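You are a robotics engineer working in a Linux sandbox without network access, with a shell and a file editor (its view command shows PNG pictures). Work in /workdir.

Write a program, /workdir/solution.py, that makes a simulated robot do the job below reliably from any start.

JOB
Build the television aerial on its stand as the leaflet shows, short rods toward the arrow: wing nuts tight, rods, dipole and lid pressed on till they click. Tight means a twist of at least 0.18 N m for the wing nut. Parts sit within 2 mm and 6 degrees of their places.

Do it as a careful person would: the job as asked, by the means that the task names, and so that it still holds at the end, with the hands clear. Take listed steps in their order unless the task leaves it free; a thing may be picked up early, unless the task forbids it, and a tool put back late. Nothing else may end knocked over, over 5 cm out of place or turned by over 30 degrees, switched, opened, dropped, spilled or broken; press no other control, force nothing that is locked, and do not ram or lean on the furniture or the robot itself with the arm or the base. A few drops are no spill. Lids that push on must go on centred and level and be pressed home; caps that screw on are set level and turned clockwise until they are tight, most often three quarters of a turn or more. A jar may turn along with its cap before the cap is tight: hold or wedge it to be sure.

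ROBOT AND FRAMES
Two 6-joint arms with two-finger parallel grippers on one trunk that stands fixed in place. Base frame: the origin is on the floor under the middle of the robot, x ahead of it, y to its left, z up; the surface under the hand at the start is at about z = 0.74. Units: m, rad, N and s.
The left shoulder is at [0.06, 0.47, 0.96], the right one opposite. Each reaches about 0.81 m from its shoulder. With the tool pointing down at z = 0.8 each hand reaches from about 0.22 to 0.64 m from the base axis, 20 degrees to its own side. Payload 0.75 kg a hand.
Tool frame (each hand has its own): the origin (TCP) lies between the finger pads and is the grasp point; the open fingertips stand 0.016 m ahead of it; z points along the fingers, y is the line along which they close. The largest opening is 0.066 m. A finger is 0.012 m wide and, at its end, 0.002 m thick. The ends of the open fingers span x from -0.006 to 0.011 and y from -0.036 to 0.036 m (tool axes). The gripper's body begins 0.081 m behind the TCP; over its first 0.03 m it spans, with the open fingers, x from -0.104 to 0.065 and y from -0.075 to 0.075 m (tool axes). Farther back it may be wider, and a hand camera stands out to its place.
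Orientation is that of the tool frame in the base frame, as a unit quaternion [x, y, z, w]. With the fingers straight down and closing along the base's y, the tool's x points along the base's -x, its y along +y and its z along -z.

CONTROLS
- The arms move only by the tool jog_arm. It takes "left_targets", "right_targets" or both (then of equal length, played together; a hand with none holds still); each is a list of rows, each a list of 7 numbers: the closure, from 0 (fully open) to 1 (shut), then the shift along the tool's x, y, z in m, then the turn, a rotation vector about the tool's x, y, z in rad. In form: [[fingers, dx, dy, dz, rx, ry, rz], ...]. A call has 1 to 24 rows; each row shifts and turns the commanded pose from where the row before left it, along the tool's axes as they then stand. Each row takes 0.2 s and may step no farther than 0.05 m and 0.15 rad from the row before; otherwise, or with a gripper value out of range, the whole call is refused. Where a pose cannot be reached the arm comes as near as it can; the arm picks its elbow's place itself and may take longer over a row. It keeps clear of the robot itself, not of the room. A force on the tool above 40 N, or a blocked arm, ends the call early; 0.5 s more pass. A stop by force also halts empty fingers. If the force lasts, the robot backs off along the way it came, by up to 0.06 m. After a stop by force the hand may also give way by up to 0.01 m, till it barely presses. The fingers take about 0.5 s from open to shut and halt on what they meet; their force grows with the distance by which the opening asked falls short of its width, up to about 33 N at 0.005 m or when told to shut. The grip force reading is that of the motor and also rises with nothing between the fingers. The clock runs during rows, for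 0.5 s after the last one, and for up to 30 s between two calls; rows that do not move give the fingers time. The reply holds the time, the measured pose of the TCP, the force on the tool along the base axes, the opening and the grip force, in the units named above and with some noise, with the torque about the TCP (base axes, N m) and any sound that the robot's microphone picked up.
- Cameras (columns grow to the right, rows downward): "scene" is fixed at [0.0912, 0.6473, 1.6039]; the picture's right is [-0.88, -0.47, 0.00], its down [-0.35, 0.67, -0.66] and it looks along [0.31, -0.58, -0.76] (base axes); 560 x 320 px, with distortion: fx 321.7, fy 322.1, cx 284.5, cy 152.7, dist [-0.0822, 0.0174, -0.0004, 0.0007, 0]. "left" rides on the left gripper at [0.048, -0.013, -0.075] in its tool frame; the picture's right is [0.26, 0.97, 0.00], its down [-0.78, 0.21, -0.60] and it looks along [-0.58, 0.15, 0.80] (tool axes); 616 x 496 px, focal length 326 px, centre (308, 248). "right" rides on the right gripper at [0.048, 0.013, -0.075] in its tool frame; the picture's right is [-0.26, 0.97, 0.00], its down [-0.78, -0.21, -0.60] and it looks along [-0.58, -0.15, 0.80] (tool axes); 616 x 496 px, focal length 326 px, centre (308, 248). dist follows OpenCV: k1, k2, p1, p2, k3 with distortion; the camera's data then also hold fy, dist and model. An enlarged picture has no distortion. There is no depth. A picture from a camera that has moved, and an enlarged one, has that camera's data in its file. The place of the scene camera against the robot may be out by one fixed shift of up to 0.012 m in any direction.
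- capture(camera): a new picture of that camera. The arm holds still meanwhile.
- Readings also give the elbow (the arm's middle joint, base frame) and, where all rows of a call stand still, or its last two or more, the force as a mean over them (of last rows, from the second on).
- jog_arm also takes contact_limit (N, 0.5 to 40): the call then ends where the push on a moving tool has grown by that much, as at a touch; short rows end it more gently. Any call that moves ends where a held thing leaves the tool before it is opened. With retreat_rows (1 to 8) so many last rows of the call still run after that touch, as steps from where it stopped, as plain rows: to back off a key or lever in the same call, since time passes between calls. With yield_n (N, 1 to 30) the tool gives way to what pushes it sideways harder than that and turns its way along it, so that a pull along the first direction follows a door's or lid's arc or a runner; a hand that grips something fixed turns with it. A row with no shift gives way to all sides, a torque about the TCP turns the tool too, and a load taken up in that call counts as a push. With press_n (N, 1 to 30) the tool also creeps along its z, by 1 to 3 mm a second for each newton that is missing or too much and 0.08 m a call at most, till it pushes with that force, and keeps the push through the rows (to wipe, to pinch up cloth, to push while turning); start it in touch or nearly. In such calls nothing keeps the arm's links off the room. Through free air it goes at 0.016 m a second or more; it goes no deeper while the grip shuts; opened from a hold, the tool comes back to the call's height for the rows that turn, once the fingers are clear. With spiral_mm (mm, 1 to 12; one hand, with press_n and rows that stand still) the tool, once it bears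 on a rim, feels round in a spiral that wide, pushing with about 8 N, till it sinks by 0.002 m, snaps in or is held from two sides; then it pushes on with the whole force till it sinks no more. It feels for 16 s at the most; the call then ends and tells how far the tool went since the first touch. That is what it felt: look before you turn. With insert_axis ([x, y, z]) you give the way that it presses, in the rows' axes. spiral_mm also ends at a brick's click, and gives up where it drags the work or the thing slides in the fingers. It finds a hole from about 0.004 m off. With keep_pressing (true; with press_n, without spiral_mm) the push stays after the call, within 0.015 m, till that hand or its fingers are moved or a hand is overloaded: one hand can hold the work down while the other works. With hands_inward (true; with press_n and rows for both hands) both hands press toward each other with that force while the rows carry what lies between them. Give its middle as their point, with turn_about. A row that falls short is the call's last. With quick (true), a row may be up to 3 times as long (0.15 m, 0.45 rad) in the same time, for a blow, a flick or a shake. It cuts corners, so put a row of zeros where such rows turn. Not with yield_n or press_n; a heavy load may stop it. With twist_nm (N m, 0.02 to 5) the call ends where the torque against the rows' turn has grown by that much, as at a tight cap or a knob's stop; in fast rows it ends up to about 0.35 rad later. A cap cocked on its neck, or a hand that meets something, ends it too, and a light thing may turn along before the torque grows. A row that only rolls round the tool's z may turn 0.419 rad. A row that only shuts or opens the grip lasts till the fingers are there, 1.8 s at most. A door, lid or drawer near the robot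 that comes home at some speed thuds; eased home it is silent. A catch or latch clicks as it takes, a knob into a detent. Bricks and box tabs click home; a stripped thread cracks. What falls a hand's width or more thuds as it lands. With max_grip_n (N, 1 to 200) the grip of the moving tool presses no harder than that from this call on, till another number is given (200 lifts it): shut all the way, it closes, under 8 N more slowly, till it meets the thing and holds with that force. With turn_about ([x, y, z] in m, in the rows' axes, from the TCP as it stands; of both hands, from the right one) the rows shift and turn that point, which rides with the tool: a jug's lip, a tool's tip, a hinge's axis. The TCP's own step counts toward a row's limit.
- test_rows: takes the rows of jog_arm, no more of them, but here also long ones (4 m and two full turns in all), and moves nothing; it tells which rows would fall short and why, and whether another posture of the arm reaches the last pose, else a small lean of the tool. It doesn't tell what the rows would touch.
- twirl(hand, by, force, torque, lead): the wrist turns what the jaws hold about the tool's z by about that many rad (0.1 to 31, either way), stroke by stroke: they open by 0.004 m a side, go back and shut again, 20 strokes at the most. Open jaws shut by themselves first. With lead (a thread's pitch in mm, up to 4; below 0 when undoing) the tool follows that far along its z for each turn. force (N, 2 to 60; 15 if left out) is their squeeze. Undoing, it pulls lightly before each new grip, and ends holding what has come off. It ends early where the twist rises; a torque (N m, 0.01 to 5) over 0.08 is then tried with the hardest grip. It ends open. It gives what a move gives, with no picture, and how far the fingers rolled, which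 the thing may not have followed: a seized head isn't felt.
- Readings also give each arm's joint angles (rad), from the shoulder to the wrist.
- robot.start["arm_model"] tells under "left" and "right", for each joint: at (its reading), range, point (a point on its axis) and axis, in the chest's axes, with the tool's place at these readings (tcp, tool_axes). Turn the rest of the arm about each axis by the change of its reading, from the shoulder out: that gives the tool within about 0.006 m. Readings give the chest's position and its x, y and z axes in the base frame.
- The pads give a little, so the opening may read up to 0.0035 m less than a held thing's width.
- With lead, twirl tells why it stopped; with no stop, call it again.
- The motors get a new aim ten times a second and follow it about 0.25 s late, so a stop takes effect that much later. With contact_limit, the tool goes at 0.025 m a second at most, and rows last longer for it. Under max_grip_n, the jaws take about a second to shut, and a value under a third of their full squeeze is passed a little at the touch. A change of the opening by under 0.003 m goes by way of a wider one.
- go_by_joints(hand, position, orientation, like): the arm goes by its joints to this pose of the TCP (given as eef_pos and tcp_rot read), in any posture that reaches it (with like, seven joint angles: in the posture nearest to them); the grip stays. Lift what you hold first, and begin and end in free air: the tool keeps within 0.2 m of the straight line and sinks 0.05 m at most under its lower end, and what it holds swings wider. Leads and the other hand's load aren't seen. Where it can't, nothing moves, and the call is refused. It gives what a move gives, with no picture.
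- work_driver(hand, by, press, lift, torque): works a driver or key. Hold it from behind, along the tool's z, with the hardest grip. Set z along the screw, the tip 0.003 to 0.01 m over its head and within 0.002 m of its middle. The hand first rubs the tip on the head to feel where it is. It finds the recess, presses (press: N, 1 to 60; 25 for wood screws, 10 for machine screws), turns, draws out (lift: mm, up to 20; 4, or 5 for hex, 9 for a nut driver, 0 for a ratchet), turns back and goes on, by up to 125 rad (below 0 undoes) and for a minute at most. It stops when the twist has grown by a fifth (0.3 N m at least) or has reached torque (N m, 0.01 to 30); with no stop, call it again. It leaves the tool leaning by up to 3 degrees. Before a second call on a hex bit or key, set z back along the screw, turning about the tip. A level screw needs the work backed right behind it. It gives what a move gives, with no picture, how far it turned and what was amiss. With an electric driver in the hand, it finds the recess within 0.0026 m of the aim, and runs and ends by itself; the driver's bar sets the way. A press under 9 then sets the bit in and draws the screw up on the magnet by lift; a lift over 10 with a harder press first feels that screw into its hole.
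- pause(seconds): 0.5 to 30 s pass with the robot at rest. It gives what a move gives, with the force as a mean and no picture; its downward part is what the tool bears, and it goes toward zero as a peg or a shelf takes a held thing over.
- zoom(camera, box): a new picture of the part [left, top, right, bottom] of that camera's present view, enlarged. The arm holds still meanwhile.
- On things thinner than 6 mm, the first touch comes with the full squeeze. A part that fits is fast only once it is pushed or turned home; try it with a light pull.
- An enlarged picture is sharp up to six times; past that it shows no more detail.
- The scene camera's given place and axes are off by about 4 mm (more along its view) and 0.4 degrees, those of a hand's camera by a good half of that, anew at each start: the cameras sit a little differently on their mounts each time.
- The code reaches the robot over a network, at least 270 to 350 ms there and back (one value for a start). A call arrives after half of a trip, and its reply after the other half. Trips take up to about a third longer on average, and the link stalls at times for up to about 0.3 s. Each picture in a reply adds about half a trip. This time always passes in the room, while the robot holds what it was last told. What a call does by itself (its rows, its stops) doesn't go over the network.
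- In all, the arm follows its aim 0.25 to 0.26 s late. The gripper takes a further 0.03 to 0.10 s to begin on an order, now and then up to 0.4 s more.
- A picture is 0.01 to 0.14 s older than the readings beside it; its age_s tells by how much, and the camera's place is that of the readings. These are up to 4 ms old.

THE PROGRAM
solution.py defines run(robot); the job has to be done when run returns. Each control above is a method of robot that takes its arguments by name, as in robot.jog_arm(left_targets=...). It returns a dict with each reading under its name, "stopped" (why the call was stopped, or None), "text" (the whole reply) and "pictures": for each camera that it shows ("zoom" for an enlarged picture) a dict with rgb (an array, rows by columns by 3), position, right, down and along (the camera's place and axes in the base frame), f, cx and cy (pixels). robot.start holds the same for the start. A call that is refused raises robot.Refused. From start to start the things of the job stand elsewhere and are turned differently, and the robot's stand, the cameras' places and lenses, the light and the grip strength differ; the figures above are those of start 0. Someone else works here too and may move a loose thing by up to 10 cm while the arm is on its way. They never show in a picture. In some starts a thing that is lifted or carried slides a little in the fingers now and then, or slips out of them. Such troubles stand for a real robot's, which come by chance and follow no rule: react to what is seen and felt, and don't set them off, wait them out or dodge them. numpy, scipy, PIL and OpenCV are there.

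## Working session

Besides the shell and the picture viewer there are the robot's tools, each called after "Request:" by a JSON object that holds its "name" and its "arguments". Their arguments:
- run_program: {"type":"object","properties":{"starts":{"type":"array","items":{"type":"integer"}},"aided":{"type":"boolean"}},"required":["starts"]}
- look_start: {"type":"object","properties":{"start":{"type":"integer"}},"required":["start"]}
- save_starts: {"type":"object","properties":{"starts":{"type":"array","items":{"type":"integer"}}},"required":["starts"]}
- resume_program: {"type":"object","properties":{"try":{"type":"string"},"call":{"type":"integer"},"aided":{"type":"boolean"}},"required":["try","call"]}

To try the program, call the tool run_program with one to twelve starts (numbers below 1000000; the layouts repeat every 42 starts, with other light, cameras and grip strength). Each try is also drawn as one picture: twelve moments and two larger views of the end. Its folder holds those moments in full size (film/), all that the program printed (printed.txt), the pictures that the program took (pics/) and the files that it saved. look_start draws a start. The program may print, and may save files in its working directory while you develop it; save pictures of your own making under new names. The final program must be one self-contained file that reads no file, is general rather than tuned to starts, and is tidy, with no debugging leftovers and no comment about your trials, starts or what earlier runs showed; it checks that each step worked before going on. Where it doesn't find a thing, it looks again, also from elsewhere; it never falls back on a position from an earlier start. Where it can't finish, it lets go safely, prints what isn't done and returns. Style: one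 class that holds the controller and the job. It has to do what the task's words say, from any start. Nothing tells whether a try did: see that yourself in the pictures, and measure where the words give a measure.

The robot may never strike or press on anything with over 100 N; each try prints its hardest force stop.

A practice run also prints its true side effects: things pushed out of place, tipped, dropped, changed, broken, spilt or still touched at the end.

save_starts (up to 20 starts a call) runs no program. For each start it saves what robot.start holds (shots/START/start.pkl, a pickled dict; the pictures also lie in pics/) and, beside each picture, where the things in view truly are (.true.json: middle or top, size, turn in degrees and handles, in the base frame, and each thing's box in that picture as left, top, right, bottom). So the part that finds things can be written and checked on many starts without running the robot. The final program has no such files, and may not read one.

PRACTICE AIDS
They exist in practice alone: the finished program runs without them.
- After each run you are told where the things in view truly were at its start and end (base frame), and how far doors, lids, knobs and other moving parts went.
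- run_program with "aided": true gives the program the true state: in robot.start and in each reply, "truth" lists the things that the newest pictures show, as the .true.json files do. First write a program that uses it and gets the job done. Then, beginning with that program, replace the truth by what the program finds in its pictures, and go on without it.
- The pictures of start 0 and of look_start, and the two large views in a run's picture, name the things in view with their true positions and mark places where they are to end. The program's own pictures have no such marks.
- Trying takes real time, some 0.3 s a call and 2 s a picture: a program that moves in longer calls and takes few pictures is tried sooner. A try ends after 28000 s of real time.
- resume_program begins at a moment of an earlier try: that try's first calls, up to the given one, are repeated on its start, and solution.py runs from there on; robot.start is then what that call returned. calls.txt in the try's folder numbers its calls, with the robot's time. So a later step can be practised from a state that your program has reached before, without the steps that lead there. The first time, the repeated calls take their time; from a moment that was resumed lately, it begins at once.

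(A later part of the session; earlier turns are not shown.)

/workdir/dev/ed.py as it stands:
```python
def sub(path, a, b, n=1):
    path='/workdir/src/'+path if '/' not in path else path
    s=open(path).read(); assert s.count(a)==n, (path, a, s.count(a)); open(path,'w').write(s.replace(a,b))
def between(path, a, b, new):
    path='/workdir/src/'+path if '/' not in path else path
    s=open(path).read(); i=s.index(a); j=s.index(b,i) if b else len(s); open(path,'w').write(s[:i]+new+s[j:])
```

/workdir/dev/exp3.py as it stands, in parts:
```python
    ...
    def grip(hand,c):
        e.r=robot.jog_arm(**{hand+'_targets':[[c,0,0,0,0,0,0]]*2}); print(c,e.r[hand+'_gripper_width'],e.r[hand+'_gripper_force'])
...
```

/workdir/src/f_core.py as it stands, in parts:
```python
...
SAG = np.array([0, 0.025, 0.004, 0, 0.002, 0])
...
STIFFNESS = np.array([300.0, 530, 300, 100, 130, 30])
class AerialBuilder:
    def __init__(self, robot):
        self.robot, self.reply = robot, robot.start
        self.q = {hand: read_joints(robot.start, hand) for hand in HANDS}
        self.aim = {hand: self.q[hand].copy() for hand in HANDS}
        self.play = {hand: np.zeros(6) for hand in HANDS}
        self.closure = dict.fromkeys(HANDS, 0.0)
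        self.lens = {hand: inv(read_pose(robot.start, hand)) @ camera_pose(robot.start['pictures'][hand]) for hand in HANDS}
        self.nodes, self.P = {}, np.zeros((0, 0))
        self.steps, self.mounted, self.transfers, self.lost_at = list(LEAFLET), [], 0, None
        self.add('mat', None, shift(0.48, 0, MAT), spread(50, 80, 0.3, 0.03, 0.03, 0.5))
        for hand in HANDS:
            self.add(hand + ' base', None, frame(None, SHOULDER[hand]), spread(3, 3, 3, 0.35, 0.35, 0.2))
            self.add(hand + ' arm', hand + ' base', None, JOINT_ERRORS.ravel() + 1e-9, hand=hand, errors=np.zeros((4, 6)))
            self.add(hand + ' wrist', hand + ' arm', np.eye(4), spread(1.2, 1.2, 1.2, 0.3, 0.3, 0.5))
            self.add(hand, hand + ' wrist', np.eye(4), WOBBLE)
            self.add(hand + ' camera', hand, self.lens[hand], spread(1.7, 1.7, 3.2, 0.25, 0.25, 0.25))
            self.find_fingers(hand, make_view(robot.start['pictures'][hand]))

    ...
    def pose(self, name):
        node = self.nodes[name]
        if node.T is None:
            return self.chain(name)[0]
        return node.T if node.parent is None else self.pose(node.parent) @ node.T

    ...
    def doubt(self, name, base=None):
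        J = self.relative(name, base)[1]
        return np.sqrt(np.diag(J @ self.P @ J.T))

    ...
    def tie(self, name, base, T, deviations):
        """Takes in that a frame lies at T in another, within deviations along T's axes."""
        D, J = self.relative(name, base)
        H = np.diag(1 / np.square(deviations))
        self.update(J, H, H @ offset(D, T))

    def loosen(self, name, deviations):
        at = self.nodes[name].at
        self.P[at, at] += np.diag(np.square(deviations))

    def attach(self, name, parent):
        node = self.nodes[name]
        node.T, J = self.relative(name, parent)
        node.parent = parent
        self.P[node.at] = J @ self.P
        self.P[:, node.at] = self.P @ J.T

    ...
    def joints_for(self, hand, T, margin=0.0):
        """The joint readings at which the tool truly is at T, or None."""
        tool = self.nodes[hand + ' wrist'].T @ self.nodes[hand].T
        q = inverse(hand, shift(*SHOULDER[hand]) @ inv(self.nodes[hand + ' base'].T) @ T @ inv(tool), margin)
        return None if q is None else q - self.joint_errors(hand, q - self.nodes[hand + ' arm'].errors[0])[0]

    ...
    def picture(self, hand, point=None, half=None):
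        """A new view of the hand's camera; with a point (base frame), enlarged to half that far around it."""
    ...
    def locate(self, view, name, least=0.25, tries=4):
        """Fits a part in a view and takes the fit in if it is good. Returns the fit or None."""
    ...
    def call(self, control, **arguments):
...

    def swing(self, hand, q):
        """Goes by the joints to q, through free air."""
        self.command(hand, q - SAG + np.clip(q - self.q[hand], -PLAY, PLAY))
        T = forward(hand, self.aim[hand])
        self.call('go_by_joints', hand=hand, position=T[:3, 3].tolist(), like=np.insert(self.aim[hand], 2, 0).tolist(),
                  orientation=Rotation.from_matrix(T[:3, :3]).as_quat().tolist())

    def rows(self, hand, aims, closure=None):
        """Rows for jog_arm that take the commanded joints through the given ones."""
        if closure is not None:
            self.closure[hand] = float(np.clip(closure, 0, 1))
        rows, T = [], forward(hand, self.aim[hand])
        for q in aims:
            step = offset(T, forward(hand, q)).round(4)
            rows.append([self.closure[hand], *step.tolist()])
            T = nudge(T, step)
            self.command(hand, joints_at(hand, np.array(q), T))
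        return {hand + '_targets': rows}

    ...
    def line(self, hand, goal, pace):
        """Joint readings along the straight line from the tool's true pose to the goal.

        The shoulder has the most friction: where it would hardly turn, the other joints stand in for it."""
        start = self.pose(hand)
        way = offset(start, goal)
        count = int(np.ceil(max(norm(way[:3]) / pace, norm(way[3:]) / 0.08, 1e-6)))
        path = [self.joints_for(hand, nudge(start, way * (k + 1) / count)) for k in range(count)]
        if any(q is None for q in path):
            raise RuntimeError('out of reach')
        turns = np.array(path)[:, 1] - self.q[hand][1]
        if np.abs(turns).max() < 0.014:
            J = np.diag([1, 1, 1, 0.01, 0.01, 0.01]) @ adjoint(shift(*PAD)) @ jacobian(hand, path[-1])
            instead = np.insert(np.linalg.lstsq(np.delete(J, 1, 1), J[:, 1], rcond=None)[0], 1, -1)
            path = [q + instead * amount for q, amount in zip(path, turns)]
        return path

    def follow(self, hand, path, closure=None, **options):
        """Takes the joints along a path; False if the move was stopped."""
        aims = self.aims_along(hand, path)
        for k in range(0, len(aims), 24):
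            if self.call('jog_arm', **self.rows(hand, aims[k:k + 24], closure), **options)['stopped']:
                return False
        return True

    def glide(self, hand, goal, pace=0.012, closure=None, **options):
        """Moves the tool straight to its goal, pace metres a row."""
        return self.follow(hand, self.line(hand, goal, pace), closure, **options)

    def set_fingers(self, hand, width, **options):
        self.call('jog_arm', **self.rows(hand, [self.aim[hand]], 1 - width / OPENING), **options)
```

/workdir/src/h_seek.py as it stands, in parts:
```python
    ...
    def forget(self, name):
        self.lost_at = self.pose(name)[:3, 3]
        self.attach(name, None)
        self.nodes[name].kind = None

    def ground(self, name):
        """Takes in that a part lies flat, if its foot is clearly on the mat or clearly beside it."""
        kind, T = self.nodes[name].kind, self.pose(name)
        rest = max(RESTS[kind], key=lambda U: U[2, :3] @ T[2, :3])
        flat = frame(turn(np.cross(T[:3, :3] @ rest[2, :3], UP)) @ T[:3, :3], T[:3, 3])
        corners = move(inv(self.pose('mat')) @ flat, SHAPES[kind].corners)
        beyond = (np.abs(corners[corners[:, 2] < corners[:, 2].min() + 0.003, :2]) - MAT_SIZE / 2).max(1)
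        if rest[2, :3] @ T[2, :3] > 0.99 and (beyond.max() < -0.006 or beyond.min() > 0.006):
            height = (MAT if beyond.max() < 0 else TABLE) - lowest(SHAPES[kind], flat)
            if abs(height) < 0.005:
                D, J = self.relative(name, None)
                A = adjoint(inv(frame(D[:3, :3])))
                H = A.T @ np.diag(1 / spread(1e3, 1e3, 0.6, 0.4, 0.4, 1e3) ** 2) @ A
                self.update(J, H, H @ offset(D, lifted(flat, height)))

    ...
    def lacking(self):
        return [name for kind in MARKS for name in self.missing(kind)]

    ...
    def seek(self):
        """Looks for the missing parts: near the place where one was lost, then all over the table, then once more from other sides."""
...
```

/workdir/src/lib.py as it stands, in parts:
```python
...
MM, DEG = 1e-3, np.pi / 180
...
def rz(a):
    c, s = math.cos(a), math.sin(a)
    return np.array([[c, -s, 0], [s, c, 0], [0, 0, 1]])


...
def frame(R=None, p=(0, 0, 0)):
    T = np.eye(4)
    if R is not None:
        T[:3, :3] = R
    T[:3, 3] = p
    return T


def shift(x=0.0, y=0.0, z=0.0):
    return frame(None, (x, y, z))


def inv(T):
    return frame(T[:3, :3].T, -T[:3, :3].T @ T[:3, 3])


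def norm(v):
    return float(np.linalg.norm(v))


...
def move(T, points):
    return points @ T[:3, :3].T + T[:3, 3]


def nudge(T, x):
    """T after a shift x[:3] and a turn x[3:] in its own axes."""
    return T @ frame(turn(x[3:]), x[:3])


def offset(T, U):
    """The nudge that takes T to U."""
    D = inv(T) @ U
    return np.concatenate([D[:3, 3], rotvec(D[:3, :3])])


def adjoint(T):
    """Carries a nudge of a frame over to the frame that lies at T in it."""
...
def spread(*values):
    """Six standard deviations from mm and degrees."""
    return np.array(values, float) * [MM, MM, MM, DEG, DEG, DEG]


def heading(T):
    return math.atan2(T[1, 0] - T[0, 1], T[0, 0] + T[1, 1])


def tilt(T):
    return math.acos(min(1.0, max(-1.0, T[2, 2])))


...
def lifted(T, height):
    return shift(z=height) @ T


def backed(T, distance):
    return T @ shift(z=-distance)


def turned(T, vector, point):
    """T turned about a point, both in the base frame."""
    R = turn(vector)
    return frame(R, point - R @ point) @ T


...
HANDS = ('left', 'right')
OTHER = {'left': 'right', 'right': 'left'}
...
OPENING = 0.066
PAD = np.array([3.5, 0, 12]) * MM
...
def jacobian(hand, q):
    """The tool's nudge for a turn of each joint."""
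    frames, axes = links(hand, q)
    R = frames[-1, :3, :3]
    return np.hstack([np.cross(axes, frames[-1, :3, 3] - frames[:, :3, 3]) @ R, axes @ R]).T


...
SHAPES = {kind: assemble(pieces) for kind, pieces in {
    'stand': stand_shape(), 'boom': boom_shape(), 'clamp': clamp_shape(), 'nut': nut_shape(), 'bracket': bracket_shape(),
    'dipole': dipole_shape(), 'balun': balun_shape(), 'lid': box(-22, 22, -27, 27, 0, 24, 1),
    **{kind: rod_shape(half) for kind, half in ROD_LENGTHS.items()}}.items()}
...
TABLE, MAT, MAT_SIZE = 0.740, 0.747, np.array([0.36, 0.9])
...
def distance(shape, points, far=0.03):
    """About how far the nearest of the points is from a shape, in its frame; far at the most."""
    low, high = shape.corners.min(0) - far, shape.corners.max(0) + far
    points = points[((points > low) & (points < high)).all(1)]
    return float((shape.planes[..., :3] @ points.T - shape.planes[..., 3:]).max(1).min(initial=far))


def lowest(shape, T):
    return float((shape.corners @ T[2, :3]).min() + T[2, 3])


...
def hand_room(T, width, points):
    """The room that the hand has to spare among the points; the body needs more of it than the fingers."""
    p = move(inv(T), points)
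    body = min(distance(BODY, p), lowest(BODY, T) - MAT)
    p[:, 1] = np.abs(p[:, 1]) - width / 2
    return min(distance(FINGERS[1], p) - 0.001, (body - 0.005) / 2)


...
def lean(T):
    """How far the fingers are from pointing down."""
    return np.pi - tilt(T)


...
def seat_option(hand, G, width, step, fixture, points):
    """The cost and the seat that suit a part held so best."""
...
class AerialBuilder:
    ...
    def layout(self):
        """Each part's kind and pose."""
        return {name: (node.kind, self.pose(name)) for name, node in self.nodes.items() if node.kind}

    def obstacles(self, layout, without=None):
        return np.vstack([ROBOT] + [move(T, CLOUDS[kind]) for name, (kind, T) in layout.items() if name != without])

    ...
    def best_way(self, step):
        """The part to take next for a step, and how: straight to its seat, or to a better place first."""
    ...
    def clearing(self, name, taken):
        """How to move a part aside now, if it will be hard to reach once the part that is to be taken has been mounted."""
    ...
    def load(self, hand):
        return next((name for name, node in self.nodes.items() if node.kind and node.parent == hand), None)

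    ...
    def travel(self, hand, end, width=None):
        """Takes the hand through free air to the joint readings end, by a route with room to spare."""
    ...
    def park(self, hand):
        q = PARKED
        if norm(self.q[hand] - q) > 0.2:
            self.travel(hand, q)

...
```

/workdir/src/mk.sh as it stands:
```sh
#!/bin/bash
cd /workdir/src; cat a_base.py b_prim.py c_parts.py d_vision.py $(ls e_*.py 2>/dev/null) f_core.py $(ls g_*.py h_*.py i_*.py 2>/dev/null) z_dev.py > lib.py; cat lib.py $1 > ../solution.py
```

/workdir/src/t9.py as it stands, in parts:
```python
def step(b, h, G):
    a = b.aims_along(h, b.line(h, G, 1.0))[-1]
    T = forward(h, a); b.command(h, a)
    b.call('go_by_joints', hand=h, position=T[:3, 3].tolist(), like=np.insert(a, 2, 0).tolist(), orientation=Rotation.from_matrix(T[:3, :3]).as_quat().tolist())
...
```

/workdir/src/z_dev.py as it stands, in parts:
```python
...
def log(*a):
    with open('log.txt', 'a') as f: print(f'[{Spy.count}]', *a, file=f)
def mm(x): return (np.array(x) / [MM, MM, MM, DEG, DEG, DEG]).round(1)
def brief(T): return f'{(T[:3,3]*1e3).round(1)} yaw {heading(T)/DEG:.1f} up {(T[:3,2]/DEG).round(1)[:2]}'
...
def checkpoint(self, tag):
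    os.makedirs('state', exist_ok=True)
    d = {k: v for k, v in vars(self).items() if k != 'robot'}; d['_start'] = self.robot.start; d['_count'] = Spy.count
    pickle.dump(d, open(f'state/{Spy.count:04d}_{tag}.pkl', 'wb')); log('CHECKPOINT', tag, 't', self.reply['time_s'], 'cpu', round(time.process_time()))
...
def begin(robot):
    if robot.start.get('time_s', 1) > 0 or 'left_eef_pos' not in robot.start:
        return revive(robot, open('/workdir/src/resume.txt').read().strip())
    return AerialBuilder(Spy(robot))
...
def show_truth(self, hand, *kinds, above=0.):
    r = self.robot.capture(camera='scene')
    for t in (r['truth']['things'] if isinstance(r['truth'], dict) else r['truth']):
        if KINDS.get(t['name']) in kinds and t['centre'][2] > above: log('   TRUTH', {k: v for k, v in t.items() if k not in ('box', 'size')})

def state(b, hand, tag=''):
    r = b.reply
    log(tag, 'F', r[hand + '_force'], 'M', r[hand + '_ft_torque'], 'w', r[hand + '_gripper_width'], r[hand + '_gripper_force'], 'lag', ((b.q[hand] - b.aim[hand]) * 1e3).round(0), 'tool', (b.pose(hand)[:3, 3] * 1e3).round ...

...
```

```bash
cd /workdir; export OMP_NUM_THREADS=1 OPENBLAS_NUM_THREADS=1; python - <<'E'
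exec(open('/workdir/dev/ed.py').read())
sub('h_seek.py',"rest[2, :3] @ T[2, :3] > 0.99","rest[2, :3] @ T[2, :3] > 0.95")
between('f_core.py','    def swing(','    def rows(','')
between('f_core.py','''        """Joint readings along the straight line''','    def follow(','''        """Joint readings along the straight line from the tool's true pose to the goal."""
        start = self.pose(hand)
        way = offset(start, goal)
        count = int(np.ceil(max(norm(way[:3]) / pace, norm(way[3:]) / 0.08, 1e-6)))
        return self.through(hand, [nudge(start, way * (k + 1) / count) for k in range(count)])

    def through(self, hand, poses, slight=0.014):
        """Joint readings for true poses of the tool.

        The shoulder has the most friction: where it would turn only slightly, the other joints stand in for it."""
        path = [self.joints_for(hand, T) for T in poses]
        if any(q is None for q in path):
            raise RuntimeError('the place is out of reach')
        if np.abs(np.array(path)[:, 1] - self.q[hand][1]).max() < slight:
            for q in path:
                J = np.diag([1, 1, 1, 0.01, 0.01, 0.01]) @ adjoint(shift(*PAD)) @ jacobian(hand, q)
                q += np.insert(np.linalg.lstsq(np.delete(J, 1, 1), J[:, 1], rcond=None)[0], 1, -1) * (q[1] - self.q[hand][1])
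        return path

''')
open('src/f_core.py','a').write('''
    def settle(self, hand, goal, tolerance=0.0005):
        """Corrects what the last move left over sideways, without rising."""
        for _ in range(3):
            error = move(goal, PAD) - move(self.pose(hand), PAD)
            log('   settle', (error * 1e3).round(1), mm(offset(self.pose(hand), goal))[3:])  # dev
            if norm(error[:2]) < tolerance:
                return
            self.glide(hand, lifted(goal, -max(error[2], 0)))

    def wiggle(self, hand, radius, sink):
        """Takes the fingertips once round a small circle while they sink."""
        T, angles = self.pose(hand), np.linspace(0, 2 * np.pi, 8)
        steps = [(radius * np.cos(a), radius * np.sin(a), -sink * min(1, (k + 1) / 3)) for k, a in enumerate(angles)] + [(0, 0, -sink)]
        return self.follow(hand, self.through(hand, [shift(*step) @ T for step in steps], np.inf))

    def push(self, hand, force):
        """Makes the motors press down harder by that force, so that the tool does not slide sideways."""
        aim, pressure = self.aim[hand], jacobian(hand, self.q[hand])[:3].T @ (self.pose(hand)[2, :3] * -force) / STIFFNESS
        return self.call('jog_arm', **self.rows(hand, [aim + pressure / 2, aim + pressure]))

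    def relax(self, hand, closure=None):
        """Takes the aim of the motors back to where the arm is."""
        self.call('jog_arm', **self.rows(hand, [(self.aim[hand] + self.q[hand] - SAG) / 2, self.q[hand] - SAG], closure))
''')
E
cat > src/i_job.py <<'E'

    # ---- taking and setting down
    def look(self, hand, names):
        """Takes a picture and fits the named parts in it. Returns those that were found."""
        view = self.picture(hand)
        return [name for name in names if self.locate(view, name)]

    def neighbours(self, point, reach, without=()):
        """The parts within reach of a point, the nearest first."""
        gaps = {name: distance(SHAPES[kind], move(inv(T), point[None]), reach) for name, (kind, T) in self.layout().items() if name not in without}
        return sorted((name for name in gaps if gaps[name] < reach), key=gaps.get)

    def widest(self, T, least, points):
        """The widest opening of the fingers that leaves them room at T."""
        return next((width for width in (OPENING, 0.05, 0.036) if width > least and hand_room(T, width, points) > 0.006), least)

    def holds(self, hand):
        return self.width(hand) > 0.004

    def take(self, name, way):
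        """Picks a part up. False if it has to be planned anew."""
        hand, planned = way.hand, self.pose(name)
        self.park(OTHER[hand])
        goal = lambda back=0.0: backed(self.pose(name) @ way.G, back)
        self.travel(hand, self.joints_for(hand, goal(0.048)), self.widest(goal(0.048), way.opening, self.obstacles(self.layout())))
        self.loosen(name, spread(2, 2, 1, 2, 2, 3))
        others = self.neighbours(planned[:3, 3], 0.07, [name])[:3]
        if name not in self.look(hand, [name] + others):
            self.forget(name)
            return False
        self.ground(name)
        change = offset(planned, self.pose(name))
        log('take', name, hand, 'change', mm(change), 'opening', way.opening, 'lean', round(lean(goal()) / DEG))  # dev
        if norm(change[3:]) > 7 * DEG or hand_room(goal(), way.opening, self.obstacles(self.layout(), name)) < -0.0005:
            return False
        self.glide(hand, goal(0.018), closure=1 - way.opening / OPENING)
        self.loosen(name, spread(0.5, 0.5, 0.2, 0.5, 0.5, 1))
        if not self.look(hand, [name]):
            raise RuntimeError(f'the {name} is not to be seen from close by')
        self.glide(hand, goal(0.008))
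        self.settle(hand, goal(0.008), 0.0015)
        self.glide(hand, goal())
        log('   grasp error', mm(offset(goal(), self.pose(hand))))  # dev
        self.set_fingers(hand, 0)
        state(self, hand, 'gripped')  # dev
        self.attach(name, hand)
        self.loosen(name, spread(1.5, 1.5, 1.5, 3, 3, 3))
        self.squeeze(hand, name, way)
        if not -0.005 < self.width(hand) - way.grip.width < 0.0025:
            self.let_go(hand, way.opening)
            self.forget(name)
            return False
        self.glide(hand, lifted(self.pose(hand), 0.008))
        self.grip[hand] = way.grip
        if not self.holds(hand):
            raise RuntimeError(f'the {name} slipped out')
        return True

    def squeeze(self, hand, name, way):
        """Takes in that the jaws have turned and centred the part."""
        node = self.nodes[name]
        line = node.T[:3, :3] @ way.grip.G[:3, 1]
        node.T = turned(node.T, np.cross(line, [0, 1, 0]), PAD)
        node.T[1, 3] -= move(node.T @ way.grip.G, PAD)[1]

    def let_go(self, hand, width, parent=None):
        """Opens the fingers that far and draws them back."""
        name = self.load(hand)
        self.relax(hand)
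        self.attach(name, parent)
        self.loosen(name, spread(1, 1, 1.5, 2, 2, 2))
        self.set_fingers(hand, min(width, OPENING))
        self.glide(hand, backed(self.pose(hand), 0.04))

    def hover(self, hand, name, goal, heights, others):
        """Brings a held part over its goal, looking on the way down."""
        heights = [h for h in heights if self.joints_for(hand, goal(h), 0.02) is not None]
        if not heights:
            raise RuntimeError(f'the place for the {name} is out of reach')
        self.travel(hand, self.joints_for(hand, goal(heights[0])))
        self.loosen(name, spread(1, 1, 1, 2, 2, 2))
        for k, height in enumerate(heights):
            if k:
                self.glide(hand, goal(height))
            if not self.holds(hand):
                raise RuntimeError(f'the {name} slipped out')
            found = self.look(hand, [name] + others)
            if name not in found:
                self.loosen(name, spread(4, 1, 4, 8, 8, 8))
        return found

    def set_down(self, hand, stage):
        name = self.load(hand)
        kind = self.nodes[name].kind
        def goal(height):
            return lifted(stage.T, height + MAT - lowest(SHAPES[kind], stage.T)) @ inv(self.nodes[name].T)
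        self.hover(hand, name, goal, (0.015,), [])
        self.glide(hand, goal(0.004))
        self.glide(hand, goal(-0.002), 0.003)
        self.let_go(hand, self.grip[hand].width + 0.008)
        self.transfers += 1
        if tilt(inv(stage.T) @ stage.lands) > 0.05 or tilt(stage.lands) > 0.1:
            self.forget(name)
        else:
            self.nodes[name].T = frame(rz(heading(self.pose(name))), (*self.pose(name)[:2, 3], stage.lands[2, 3]))

    # ---- mounting
    def fixture(self, step, point):
        """The parts by which the place of a step is told."""
        near = [name for name in self.neighbours(point, 0.05) if name in self.mounted or name == 'stand']
        return [step.on] + [name for name in near if name != step.on][:3]

    def mount(self, hand, step):
        """Puts the held part on its seat. True if it sits there."""
        name = self.load(hand)
        width, others = self.grip[hand].width, self.fixture(step, (self.pose(step.on) @ step.seats[0])[:3, 3])
        cost, seat = seat_option(hand, inv(self.nodes[name].T), width, step, self.pose(step.on), self.obstacles(self.layout(), name))
        log('mount', name, hand, 'cost', round(cost, 1), others)  # dev
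        if cost == np.inf:
            cost, seat = seat_option(hand, self.grip[hand].G, width, step, self.pose(step.on), self.obstacles(self.layout(), name))
        def goal(height):
            return lifted(self.pose(step.on) @ seat, height) @ inv(self.nodes[name].T)
        self.loosen('stand', spread(1, 1, 0.2, 0.05, 0.05, 0.3))
        self.hover(hand, name, goal, step.first + np.array([0.028, 0.014, 0.006]), others)
        self.settle(hand, goal(step.first + 0.003))
        log('   doubt', mm(self.doubt(name, step.on)))  # dev
        self.checkpoint('hover ' + name)  # dev
        where = lambda: mm(offset(self.pose(step.on) @ seat, self.pose(name)))  # dev
        self.glide(hand, goal(step.first - 0.002)); state(self, hand, f'touch {where()}')
        if step.kind == 'nut':
            self.wiggle(hand, 0.0015, 0.002); state(self, hand, f'wiggled {where()}')
        else:
            self.wiggle(hand, 0.001, 0.002); state(self, hand, f'wiggled {where()}')
            for z in np.arange(step.first - 0.008, -0.003, -0.005):
                self.glide(hand, goal(z)); state(self, hand, f'z {z*1e3:.0f} {where()}')
                if self.reply[hand + '_force'][2] > 12: break
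            for k in range(1 if step.kind in ('boom', 'clamp', 'bracket') else 5):
                self.push(hand, 5); state(self, hand, f'push {k} {where()}')
                if 'click' in self.reply['text'] or self.reply[hand + '_force'][2] > 26: break
        show_truth(self, hand, step.kind, above=0.8)
        self.let_go(hand, width + 0.008, step.on)
        self.set_fingers(hand, self.widest(self.pose(hand), width + 0.008, self.obstacles(self.layout())))
        self.look(hand, others + [name])
        log('PLACED', name, where(), mm(self.doubt(name, step.on)))
        show_truth(self, hand, step.kind, above=0.8)
        if step.kind != 'nut':
            self.tie(name, step.on, seat, spread(0.4, 0.4, 0.4, 0.7, 0.7, 0.7))
        self.mounted.append(name)
        return True

    def advance(self, step):
        """Takes the next action toward a step. True once its part is mounted."""
        if self.lacking():
            self.seek()
        name, way = self.best_way(step)
        if way is None:
            raise RuntimeError(f'no way to take a {step.kind}')
        log('WAY', name, way.hand, round(way.cost, 1), 'staged' if way.stage else 'direct', way.skew)  # dev
        if way.stage is None:
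            for other in self.layout():
                aside = other not in self.mounted + ['stand', name] and self.clearing(other, name)
                if aside:
                    name, way = other, aside
                    log('CLEARING', name)  # dev
                    break
        if not self.take(name, way):
            return False
        if way.stage:
            self.set_down(way.hand, way.stage)
            return False
        return self.mount(way.hand, step)
E
python - <<'E'
exec(open('/workdir/dev/ed.py').read())
sub('f_core.py',"        self.closure = dict.fromkeys(HANDS, 0.0)\n","        self.closure, self.grip = dict.fromkeys(HANDS, 0.0), dict.fromkeys(HANDS)\n")
E
cat > src/t11.py <<'E'
def run(robot):
    b = begin(robot)
    try:
        if not b.layout():
            b.seek(); log('LAYOUT', b.lacking(), *[f'\n    {n} {brief(T)}' for n, (k, T) in b.layout().items()]); b.checkpoint('survey')
            b.steps = [s for s in b.steps if s.kind != 'nut']
        while len(b.mounted) < len(b.steps):
            b.transfers = 0
            for k in range(6):
                if b.advance(b.steps[len(b.mounted)]): break
            else: raise RuntimeError('gave up')
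            b.checkpoint('done ' + b.mounted[-1])
    except Exception:
        log(traceback.format_exc()); print(traceback.format_exc()[-400:])
E
./src/mk.sh t11.py
```

```text
(no output)
```

Request:
{"name": "run_program", "arguments": {"starts": [2,6], "aided": true}}

```text
start 2: the program ran to its end; ended at 363 s after 141 calls; force stops 0; side effects: none; picture: runs/027_start2/film.png
truly, at the start (base frame, m): aerial stand middle [0.46, 0.115, 0.803], turned -90.0 degrees; aerial boom middle [0.285, 0.113, 0.761], turned -90.0 degrees; boom clamp middle [0.337, 0.207, 0.753], turned -95.0 degrees; reflector bracket middle [0.355, 0.33, 0.793], turned -90.0 degrees; balun board middle [0.585, 0.104, 0.757], turned -14.0 degrees; wing nut middle [0.542, 0.171, 0.756], turned -105.0 degrees; wing nut middle [0.588, 0.338, 0.756], turned 28.0 degrees; wing nut middle [0.416, 0.372, 0.756], turned 33.0 degrees; folded dipole middle [0.355, -0.03, 0.761], turned 0.0 degrees; dipole lid middle [0.578, -0.057, 0.759], turned -175.0 degrees; reflector rod middle [0.406, 0.58, 0.751], turned -90.0 degrees; reflector rod middle [0.466, 0.525, 0.758], turned 96.0 degrees; reflector rod middle [0.445, 0.441, 0.758], turned -90.0 degrees; long director rod middle [0.34, -0.211, 0.758], turned -90.0 degrees; long director rod middle [0.614, -0.214, 0.751], turned -3.0 degrees; medium director rod middle [0.36, -0.251, 0.758], turned -94.0 degrees
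truly, at the end (base frame, m): aerial stand middle [0.46, 0.115, 0.803], turned -90.0 degrees; aerial boom middle [0.46, 0.113, 0.846], turned -90.0 degrees; boom clamp middle [0.464, 0.131, 0.854], turned -90.0 degrees; reflector bracket middle [0.492, 0.356, 0.757], turned -84.0 degrees; balun board middle [0.585, 0.104, 0.757], turned -14.0 degrees; wing nut middle [0.542, 0.171, 0.756], turned -105.0 degrees; wing nut middle [0.588, 0.338, 0.756], turned 28.0 degrees; wing nut middle [0.416, 0.372, 0.756], turned 33.0 degrees; folded dipole middle [0.355, -0.03, 0.761], turned 0.0 degrees; dipole lid middle [0.526, -0.283, 0.759], turned -60.0 degrees; reflector rod middle [0.406, 0.58, 0.751], turned -90.0 degrees; reflector rod middle [0.466, 0.525, 0.758], turned 96.0 degrees; reflector rod middle [0.445, 0.441, 0.758], turned -90.0 degrees; long director rod middle [0.34, -0.211, 0.758], turned -90.0 degrees; long director rod middle [0.614, -0.214, 0.751], turned -3.0 degrees; medium director rod middle [0.36, -0.251, 0.758], turned -94.0 degrees
^^^^^^^^^^^^^^^^^^^^
  File "solution.py", line 1802, in advance
    aside = other not in self.mounted + ['stand', name] and self.clearing(other, name)
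                                                            ~~~~~~~~~~~~~^^^^^^^^^^^^^
  File "solution.py", line 1344, in clearing
    index = max(k for k, s in enumerate(self.steps) if s.kind == kind)
ValueError: max() iterable argument is empty

start 6: the program ran to its end; ended at 290 s after 98 calls; force stops 0; side effects: none; picture: runs/027_start6/film.png
truly, at the start (base frame, m): aerial stand middle [0.505, 0.075, 0.803], turned -91.0 degrees; aerial boom middle [0.33, 0.075, 0.761], turned -91.0 degrees; boom clamp middle [0.627, 0.104, 0.753], turned -110.0 degrees; reflector bracket middle [0.402, 0.292, 0.793], turned -91.0 degrees; balun board middle [0.441, -0.345, 0.757], turned 117.0 degrees; wing nut middle [0.59, 0.247, 0.756], turned -15.0 degrees; wing nut middle [0.738, 0.305, 0.749], turned -164.0 degrees; wing nut middle [0.63, 0.202, 0.756], turned 0.0 degrees; folded dipole middle [0.399, -0.068, 0.761], turned -1.0 degrees; dipole lid middle [0.546, -0.142, 0.759], turned 129.0 degrees; reflector rod middle [0.564, 0.491, 0.758], turned 90.0 degrees; reflector rod middle [0.494, 0.449, 0.758], turned -91.0 degrees; reflector rod middle [0.494, 0.402, 0.758], turned -91.0 degrees; long director rod middle [0.382, -0.249, 0.758], turned -91.0 degrees; long director rod middle [0.59, -0.423, 0.751], turned 83.0 degrees; medium director rod middle [0.412, -0.413, 0.751], turned 89.0 degrees
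truly, at the end (base frame, m): aerial stand middle [0.505, 0.075, 0.803], turned -91.0 degrees; aerial boom middle [0.506, 0.072, 0.846], turned -91.0 degrees; boom clamp middle [0.627, 0.104, 0.753], turned -110.0 degrees; reflector bracket middle [0.402, 0.292, 0.793], turned -91.0 degrees; balun board middle [0.441, -0.345, 0.757], turned 117.0 degrees; folded dipole middle [0.399, -0.068, 0.761], turned -1.0 degrees; dipole lid middle [0.468, -0.197, 0.759], turned -91.0 degrees; reflector rod middle [0.564, 0.491, 0.758], turned 90.0 degrees; reflector rod middle [0.494, 0.449, 0.758], turned -91.0 degrees; reflector rod middle [0.494, 0.402, 0.758], turned -91.0 degrees; long director rod middle [0.382, -0.249, 0.758], turned -91.0 degrees; long director rod middle [0.59, -0.423, 0.751], turned 83.0 degrees; medium director rod middle [0.412, -0.413, 0.751], turned 89.0 degrees; medium director rod middle [0.561, -0.298, 0.758], turned -91.0 degrees; short director rod middle [0.582, -0.255, 0.758], turned -92.0 degrees; short director rod middle [0.341, -0.323, 0.758], turned -71.0 degrees
             ~~~~~~~~~^^^^^^^^^^^^^^^^^^
  File "solution.py", line 1185, in line
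    return self.through(hand, [nudge(start, way * (k + 1) / count) for k in range(count)])
           ~~~~~~~~~~~~^^^^^^^^^^^^^^^^^^^^^^^^^^^^^^^^^^^^^^^^^^^^^^^^^^^^^^^^^^^^^^^^^^^
  File "solution.py", line 1193, in through
    raise RuntimeError('the place is out of reach')
RuntimeError: the place is out of reach
```

```bash
cd /workdir; ls src dev; wc -l src/*.py; cat src/mk.sh; cat src/t11.py; cat src/i_job.py
```

```text
dev:
P.json
ed.py
ex.py
exp1.py
exp2.py
exp3.py
exp4.py
exp5.py
hand.py
k1.py
k2.py
k3.py
k4.py
k5.py
kin.py
layouts.py
look1.py
m1.py
m2.py
m3.py
m4.py
m5.py
n1.py
p1.py
p2.py
s1.py
s1all.sh
s2.py
s3.py
s4.py
s5.py
s6.py
s7.py
s8.py
s9.py
shapes.py
sheet.py
tool.py
vis.py

src:
a_base.py
b_prim.py
c_parts.py
d_vision.py
e_plan.py
e_spot.py
f_core.py
g_plan.py
h_move.py
h_seek.py
i_job.py
lib.py
mk.sh
resume.txt
sheet.py
t1.py
t10.py
t11.py
t2.py
t3.py
t4.py
t5.py
t6.py
t7.py
t8.py
t9.py
tcommon.py
z_dev.py
   212 src/a_base.py
    86 src/b_prim.py
    84 src/c_parts.py
   197 src/d_vision.py
   220 src/e_plan.py
   168 src/e_spot.py
   270 src/f_core.py
   109 src/g_plan.py
   103 src/h_move.py
   192 src/h_seek.py
   171 src/i_job.py
  1885 src/lib.py
    16 src/sheet.py
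    53 src/t1.py
    11 src/t10.py
    14 src/t11.py
    12 src/t2.py
    27 src/t3.py
    12 src/t4.py
    13 src/t5.py
    46 src/t6.py
    46 src/t7.py
    31 src/t8.py
    17 src/t9.py
    69 src/tcommon.py
    73 src/z_dev.py
  4137 total
#!/bin/bash
cd /workdir/src; cat a_base.py b_prim.py c_parts.py d_vision.py $(ls e_*.py 2>/dev/null) f_core.py $(ls g_*.py h_*.py i_*.py 2>/dev/null) z_dev.py > lib.py; cat lib.py $1 > ../solution.py
def run(robot):
    b = begin(robot)
    try:
        if not b.layout():
            b.seek(); log('LAYOUT', b.lacking(), *[f'\n    {n} {brief(T)}' for n, (k, T) in b.layout().items()]); b.checkpoint('survey')
            b.steps = [s for s in b.steps if s.kind != 'nut']
        while len(b.mounted) < len(b.steps):
            b.transfers = 0
            for k in range(6):
                if b.advance(b.steps[len(b.mounted)]): break
            else: raise RuntimeError('gave up')
            b.checkpoint('done ' + b.mounted[-1])
    except Exception:
        log(traceback.format_exc()); print(traceback.format_exc()[-400:])

    # ---- taking and setting down
    def look(self, hand, names):
        """Takes a picture and fits the named parts in it. Returns those that were found."""
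        view = self.picture(hand)
        return [name for name in names if self.locate(view, name)]

    def neighbours(self, point, reach, without=()):
        """The parts within reach of a point, the nearest first."""
        gaps = {name: distance(SHAPES[kind], move(inv(T), point[None]), reach) for name, (kind, T) in self.layout().items() if name not in without}
        return sorted((name for name in gaps if gaps[name] < reach), key=gaps.get)

    def widest(self, T, least, points):
        """The widest opening of the fingers that leaves them room at T."""
        return next((width for width in (OPENING, 0.05, 0.036) if width > least and hand_room(T, width, points) > 0.006), least)

    def holds(self, hand):
        return self.width(hand) > 0.004

    def take(self, name, way):
        """Picks a part up. False if it has to be planned anew."""
        hand, planned = way.hand, self.pose(name)
        self.park(OTHER[hand])
        goal = lambda back=0.0: backed(self.pose(name) @ way.G, back)
        self.travel(hand, self.joints_for(hand, goal(0.048)), self.widest(goal(0.048), way.opening, self.obstacles(self.layout())))
        self.loosen(name, spread(2, 2, 1, 2, 2, 3))
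        others = self.neighbours(planned[:3, 3], 0.07, [name])[:3]
        if name not in self.look(hand, [name] + others):
            self.forget(name)
            return False
        self.ground(name)
        change = offset(planned, self.pose(name))
        log('take', name, hand, 'change', mm(change), 'opening', way.opening, 'lean', round(lean(goal()) / DEG))  # dev
        if norm(change[3:]) > 7 * DEG or hand_room(goal(), way.opening, self.obstacles(self.layout(), name)) < -0.0005:
            return False
        self.glide(hand, goal(0.018), closure=1 - way.opening / OPENING)
        self.loosen(name, spread(0.5, 0.5, 0.2, 0.5, 0.5, 1))
        if not self.look(hand, [name]):
            raise RuntimeError(f'the {name} is not to be seen from close by')
        self.glide(hand, goal(0.008))
        self.settle(hand, goal(0.008), 0.0015)
        self.glide(hand, goal())
        log('   grasp error', mm(offset(goal(), self.pose(hand))))  # dev
        self.set_fingers(hand, 0)
        state(self, hand, 'gripped')  # dev
        self.attach(name, hand)
        self.loosen(name, spread(1.5, 1.5, 1.5, 3, 3, 3))
        self.squeeze(hand, name, way)
        if not -0.005 < self.width(hand) - way.grip.width < 0.0025:
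            self.let_go(hand, way.opening)
            self.forget(name)
            return False
        self.glide(hand, lifted(self.pose(hand), 0.008))
        self.grip[hand] = way.grip
        if not self.holds(hand):
            raise RuntimeError(f'the {name} slipped out')
        return True

    def squeeze(self, hand, name, way):
        """Takes in that the jaws have turned and centred the part."""
        node = self.nodes[name]
        line = node.T[:3, :3] @ way.grip.G[:3, 1]
        node.T = turned(node.T, np.cross(line, [0, 1, 0]), PAD)
        node.T[1, 3] -= move(node.T @ way.grip.G, PAD)[1]

    def let_go(self, hand, width, parent=None):
        """Opens the fingers that far and draws them back."""
        name = self.load(hand)
        self.relax(hand)
        self.attach(name, parent)
        self.loosen(name, spread(1, 1, 1.5, 2, 2, 2))
        self.set_fingers(hand, min(width, OPENING))
        self.glide(hand, backed(self.pose(hand), 0.04))

    def hover(self, hand, name, goal, heights, others):
        """Brings a held part over its goal, looking on the way down."""
        heights = [h for h in heights if self.joints_for(hand, goal(h), 0.02) is not None]
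        if not heights:
            raise RuntimeError(f'the place for the {name} is out of reach')
        self.travel(hand, self.joints_for(hand, goal(heights[0])))
        self.loosen(name, spread(1, 1, 1, 2, 2, 2))
        for k, height in enumerate(heights):
            if k:
                self.glide(hand, goal(height))
            if not self.holds(hand):
                raise RuntimeError(f'the {name} slipped out')
            found = self.look(hand, [name] + others)
            if name not in found:
                self.loosen(name, spread(4, 1, 4, 8, 8, 8))
        return found

    def set_down(self, hand, stage):
        name = self.load(hand)
        kind = self.nodes[name].kind
        def goal(height):
            return lifted(stage.T, height + MAT - lowest(SHAPES[kind], stage.T)) @ inv(self.nodes[name].T)
        self.hover(hand, name, goal, (0.015,), [])
        self.glide(hand, goal(0.004))
        self.glide(hand, goal(-0.002), 0.003)
        self.let_go(hand, self.grip[hand].width + 0.008)
        self.transfers += 1
        if tilt(inv(stage.T) @ stage.lands) > 0.05 or tilt(stage.lands) > 0.1:
            self.forget(name)
        else:
            self.nodes[name].T = frame(rz(heading(self.pose(name))), (*self.pose(name)[:2, 3], stage.lands[2, 3]))

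    # ---- mounting
    def fixture(self, step, point):
        """The parts by which the place of a step is told."""
        near = [name for name in self.neighbours(point, 0.05) if name in self.mounted or name == 'stand']
        return [step.on] + [name for name in near if name != step.on][:3]

    def mount(self, hand, step):
        """Puts the held part on its seat. True if it sits there."""
        name = self.load(hand)
        width, others = self.grip[hand].width, self.fixture(step, (self.pose(step.on) @ step.seats[0])[:3, 3])
        cost, seat = seat_option(hand, inv(self.nodes[name].T), width, step, self.pose(step.on), self.obstacles(self.layout(), name))
        log('mount', name, hand, 'cost', round(cost, 1), others)  # dev
        if cost == np.inf:
            cost, seat = seat_option(hand, self.grip[hand].G, width, step, self.pose(step.on), self.obstacles(self.layout(), name))
        def goal(height):
            return lifted(self.pose(step.on) @ seat, height) @ inv(self.nodes[name].T)
        self.loosen('stand', spread(1, 1, 0.2, 0.05, 0.05, 0.3))
        self.hover(hand, name, goal, step.first + np.array([0.028, 0.014, 0.006]), others)
        self.settle(hand, goal(step.first + 0.003))
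        log('   doubt', mm(self.doubt(name, step.on)))  # dev
        self.checkpoint('hover ' + name)  # dev
        where = lambda: mm(offset(self.pose(step.on) @ seat, self.pose(name)))  # dev
        self.glide(hand, goal(step.first - 0.002)); state(self, hand, f'touch {where()}')
        if step.kind == 'nut':
            self.wiggle(hand, 0.0015, 0.002); state(self, hand, f'wiggled {where()}')
        else:
            self.wiggle(hand, 0.001, 0.002); state(self, hand, f'wiggled {where()}')
            for z in np.arange(step.first - 0.008, -0.003, -0.005):
                self.glide(hand, goal(z)); state(self, hand, f'z {z*1e3:.0f} {where()}')
                if self.reply[hand + '_force'][2] > 12: break
            for k in range(1 if step.kind in ('boom', 'clamp', 'bracket') else 5):
                self.push(hand, 5); state(self, hand, f'push {k} {where()}')
                if 'click' in self.reply['text'] or self.reply[hand + '_force'][2] > 26: break
        show_truth(self, hand, step.kind, above=0.8)
        self.let_go(hand, width + 0.008, step.on)
        self.set_fingers(hand, self.widest(self.pose(hand), width + 0.008, self.obstacles(self.layout())))
        self.look(hand, others + [name])
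        log('PLACED', name, where(), mm(self.doubt(name, step.on)))
        show_truth(self, hand, step.kind, above=0.8)
        if step.kind != 'nut':
            self.tie(name, step.on, seat, spread(0.4, 0.4, 0.4, 0.7, 0.7, 0.7))
        self.mounted.append(name)
        return True

    def advance(self, step):
        """Takes the next action toward a step. True once its part is mounted."""
        if self.lacking():
            self.seek()
        name, way = self.best_way(step)
        if way is None:
            raise RuntimeError(f'no way to take a {step.kind}')
        log('WAY', name, way.hand, round(way.cost, 1), 'staged' if way.stage else 'direct', way.skew)  # dev
        if way.stage is None:
            for other in self.layout():
                aside = other not in self.mounted + ['stand', name] and self.clearing(other, name)
                if aside:
                    name, way = other, aside
                    log('CLEARING', name)  # dev
                    break
        if not self.take(name, way):
            return False
        if way.stage:
            self.set_down(way.hand, way.stage)
            return False
        return self.mount(way.hand, step)
```

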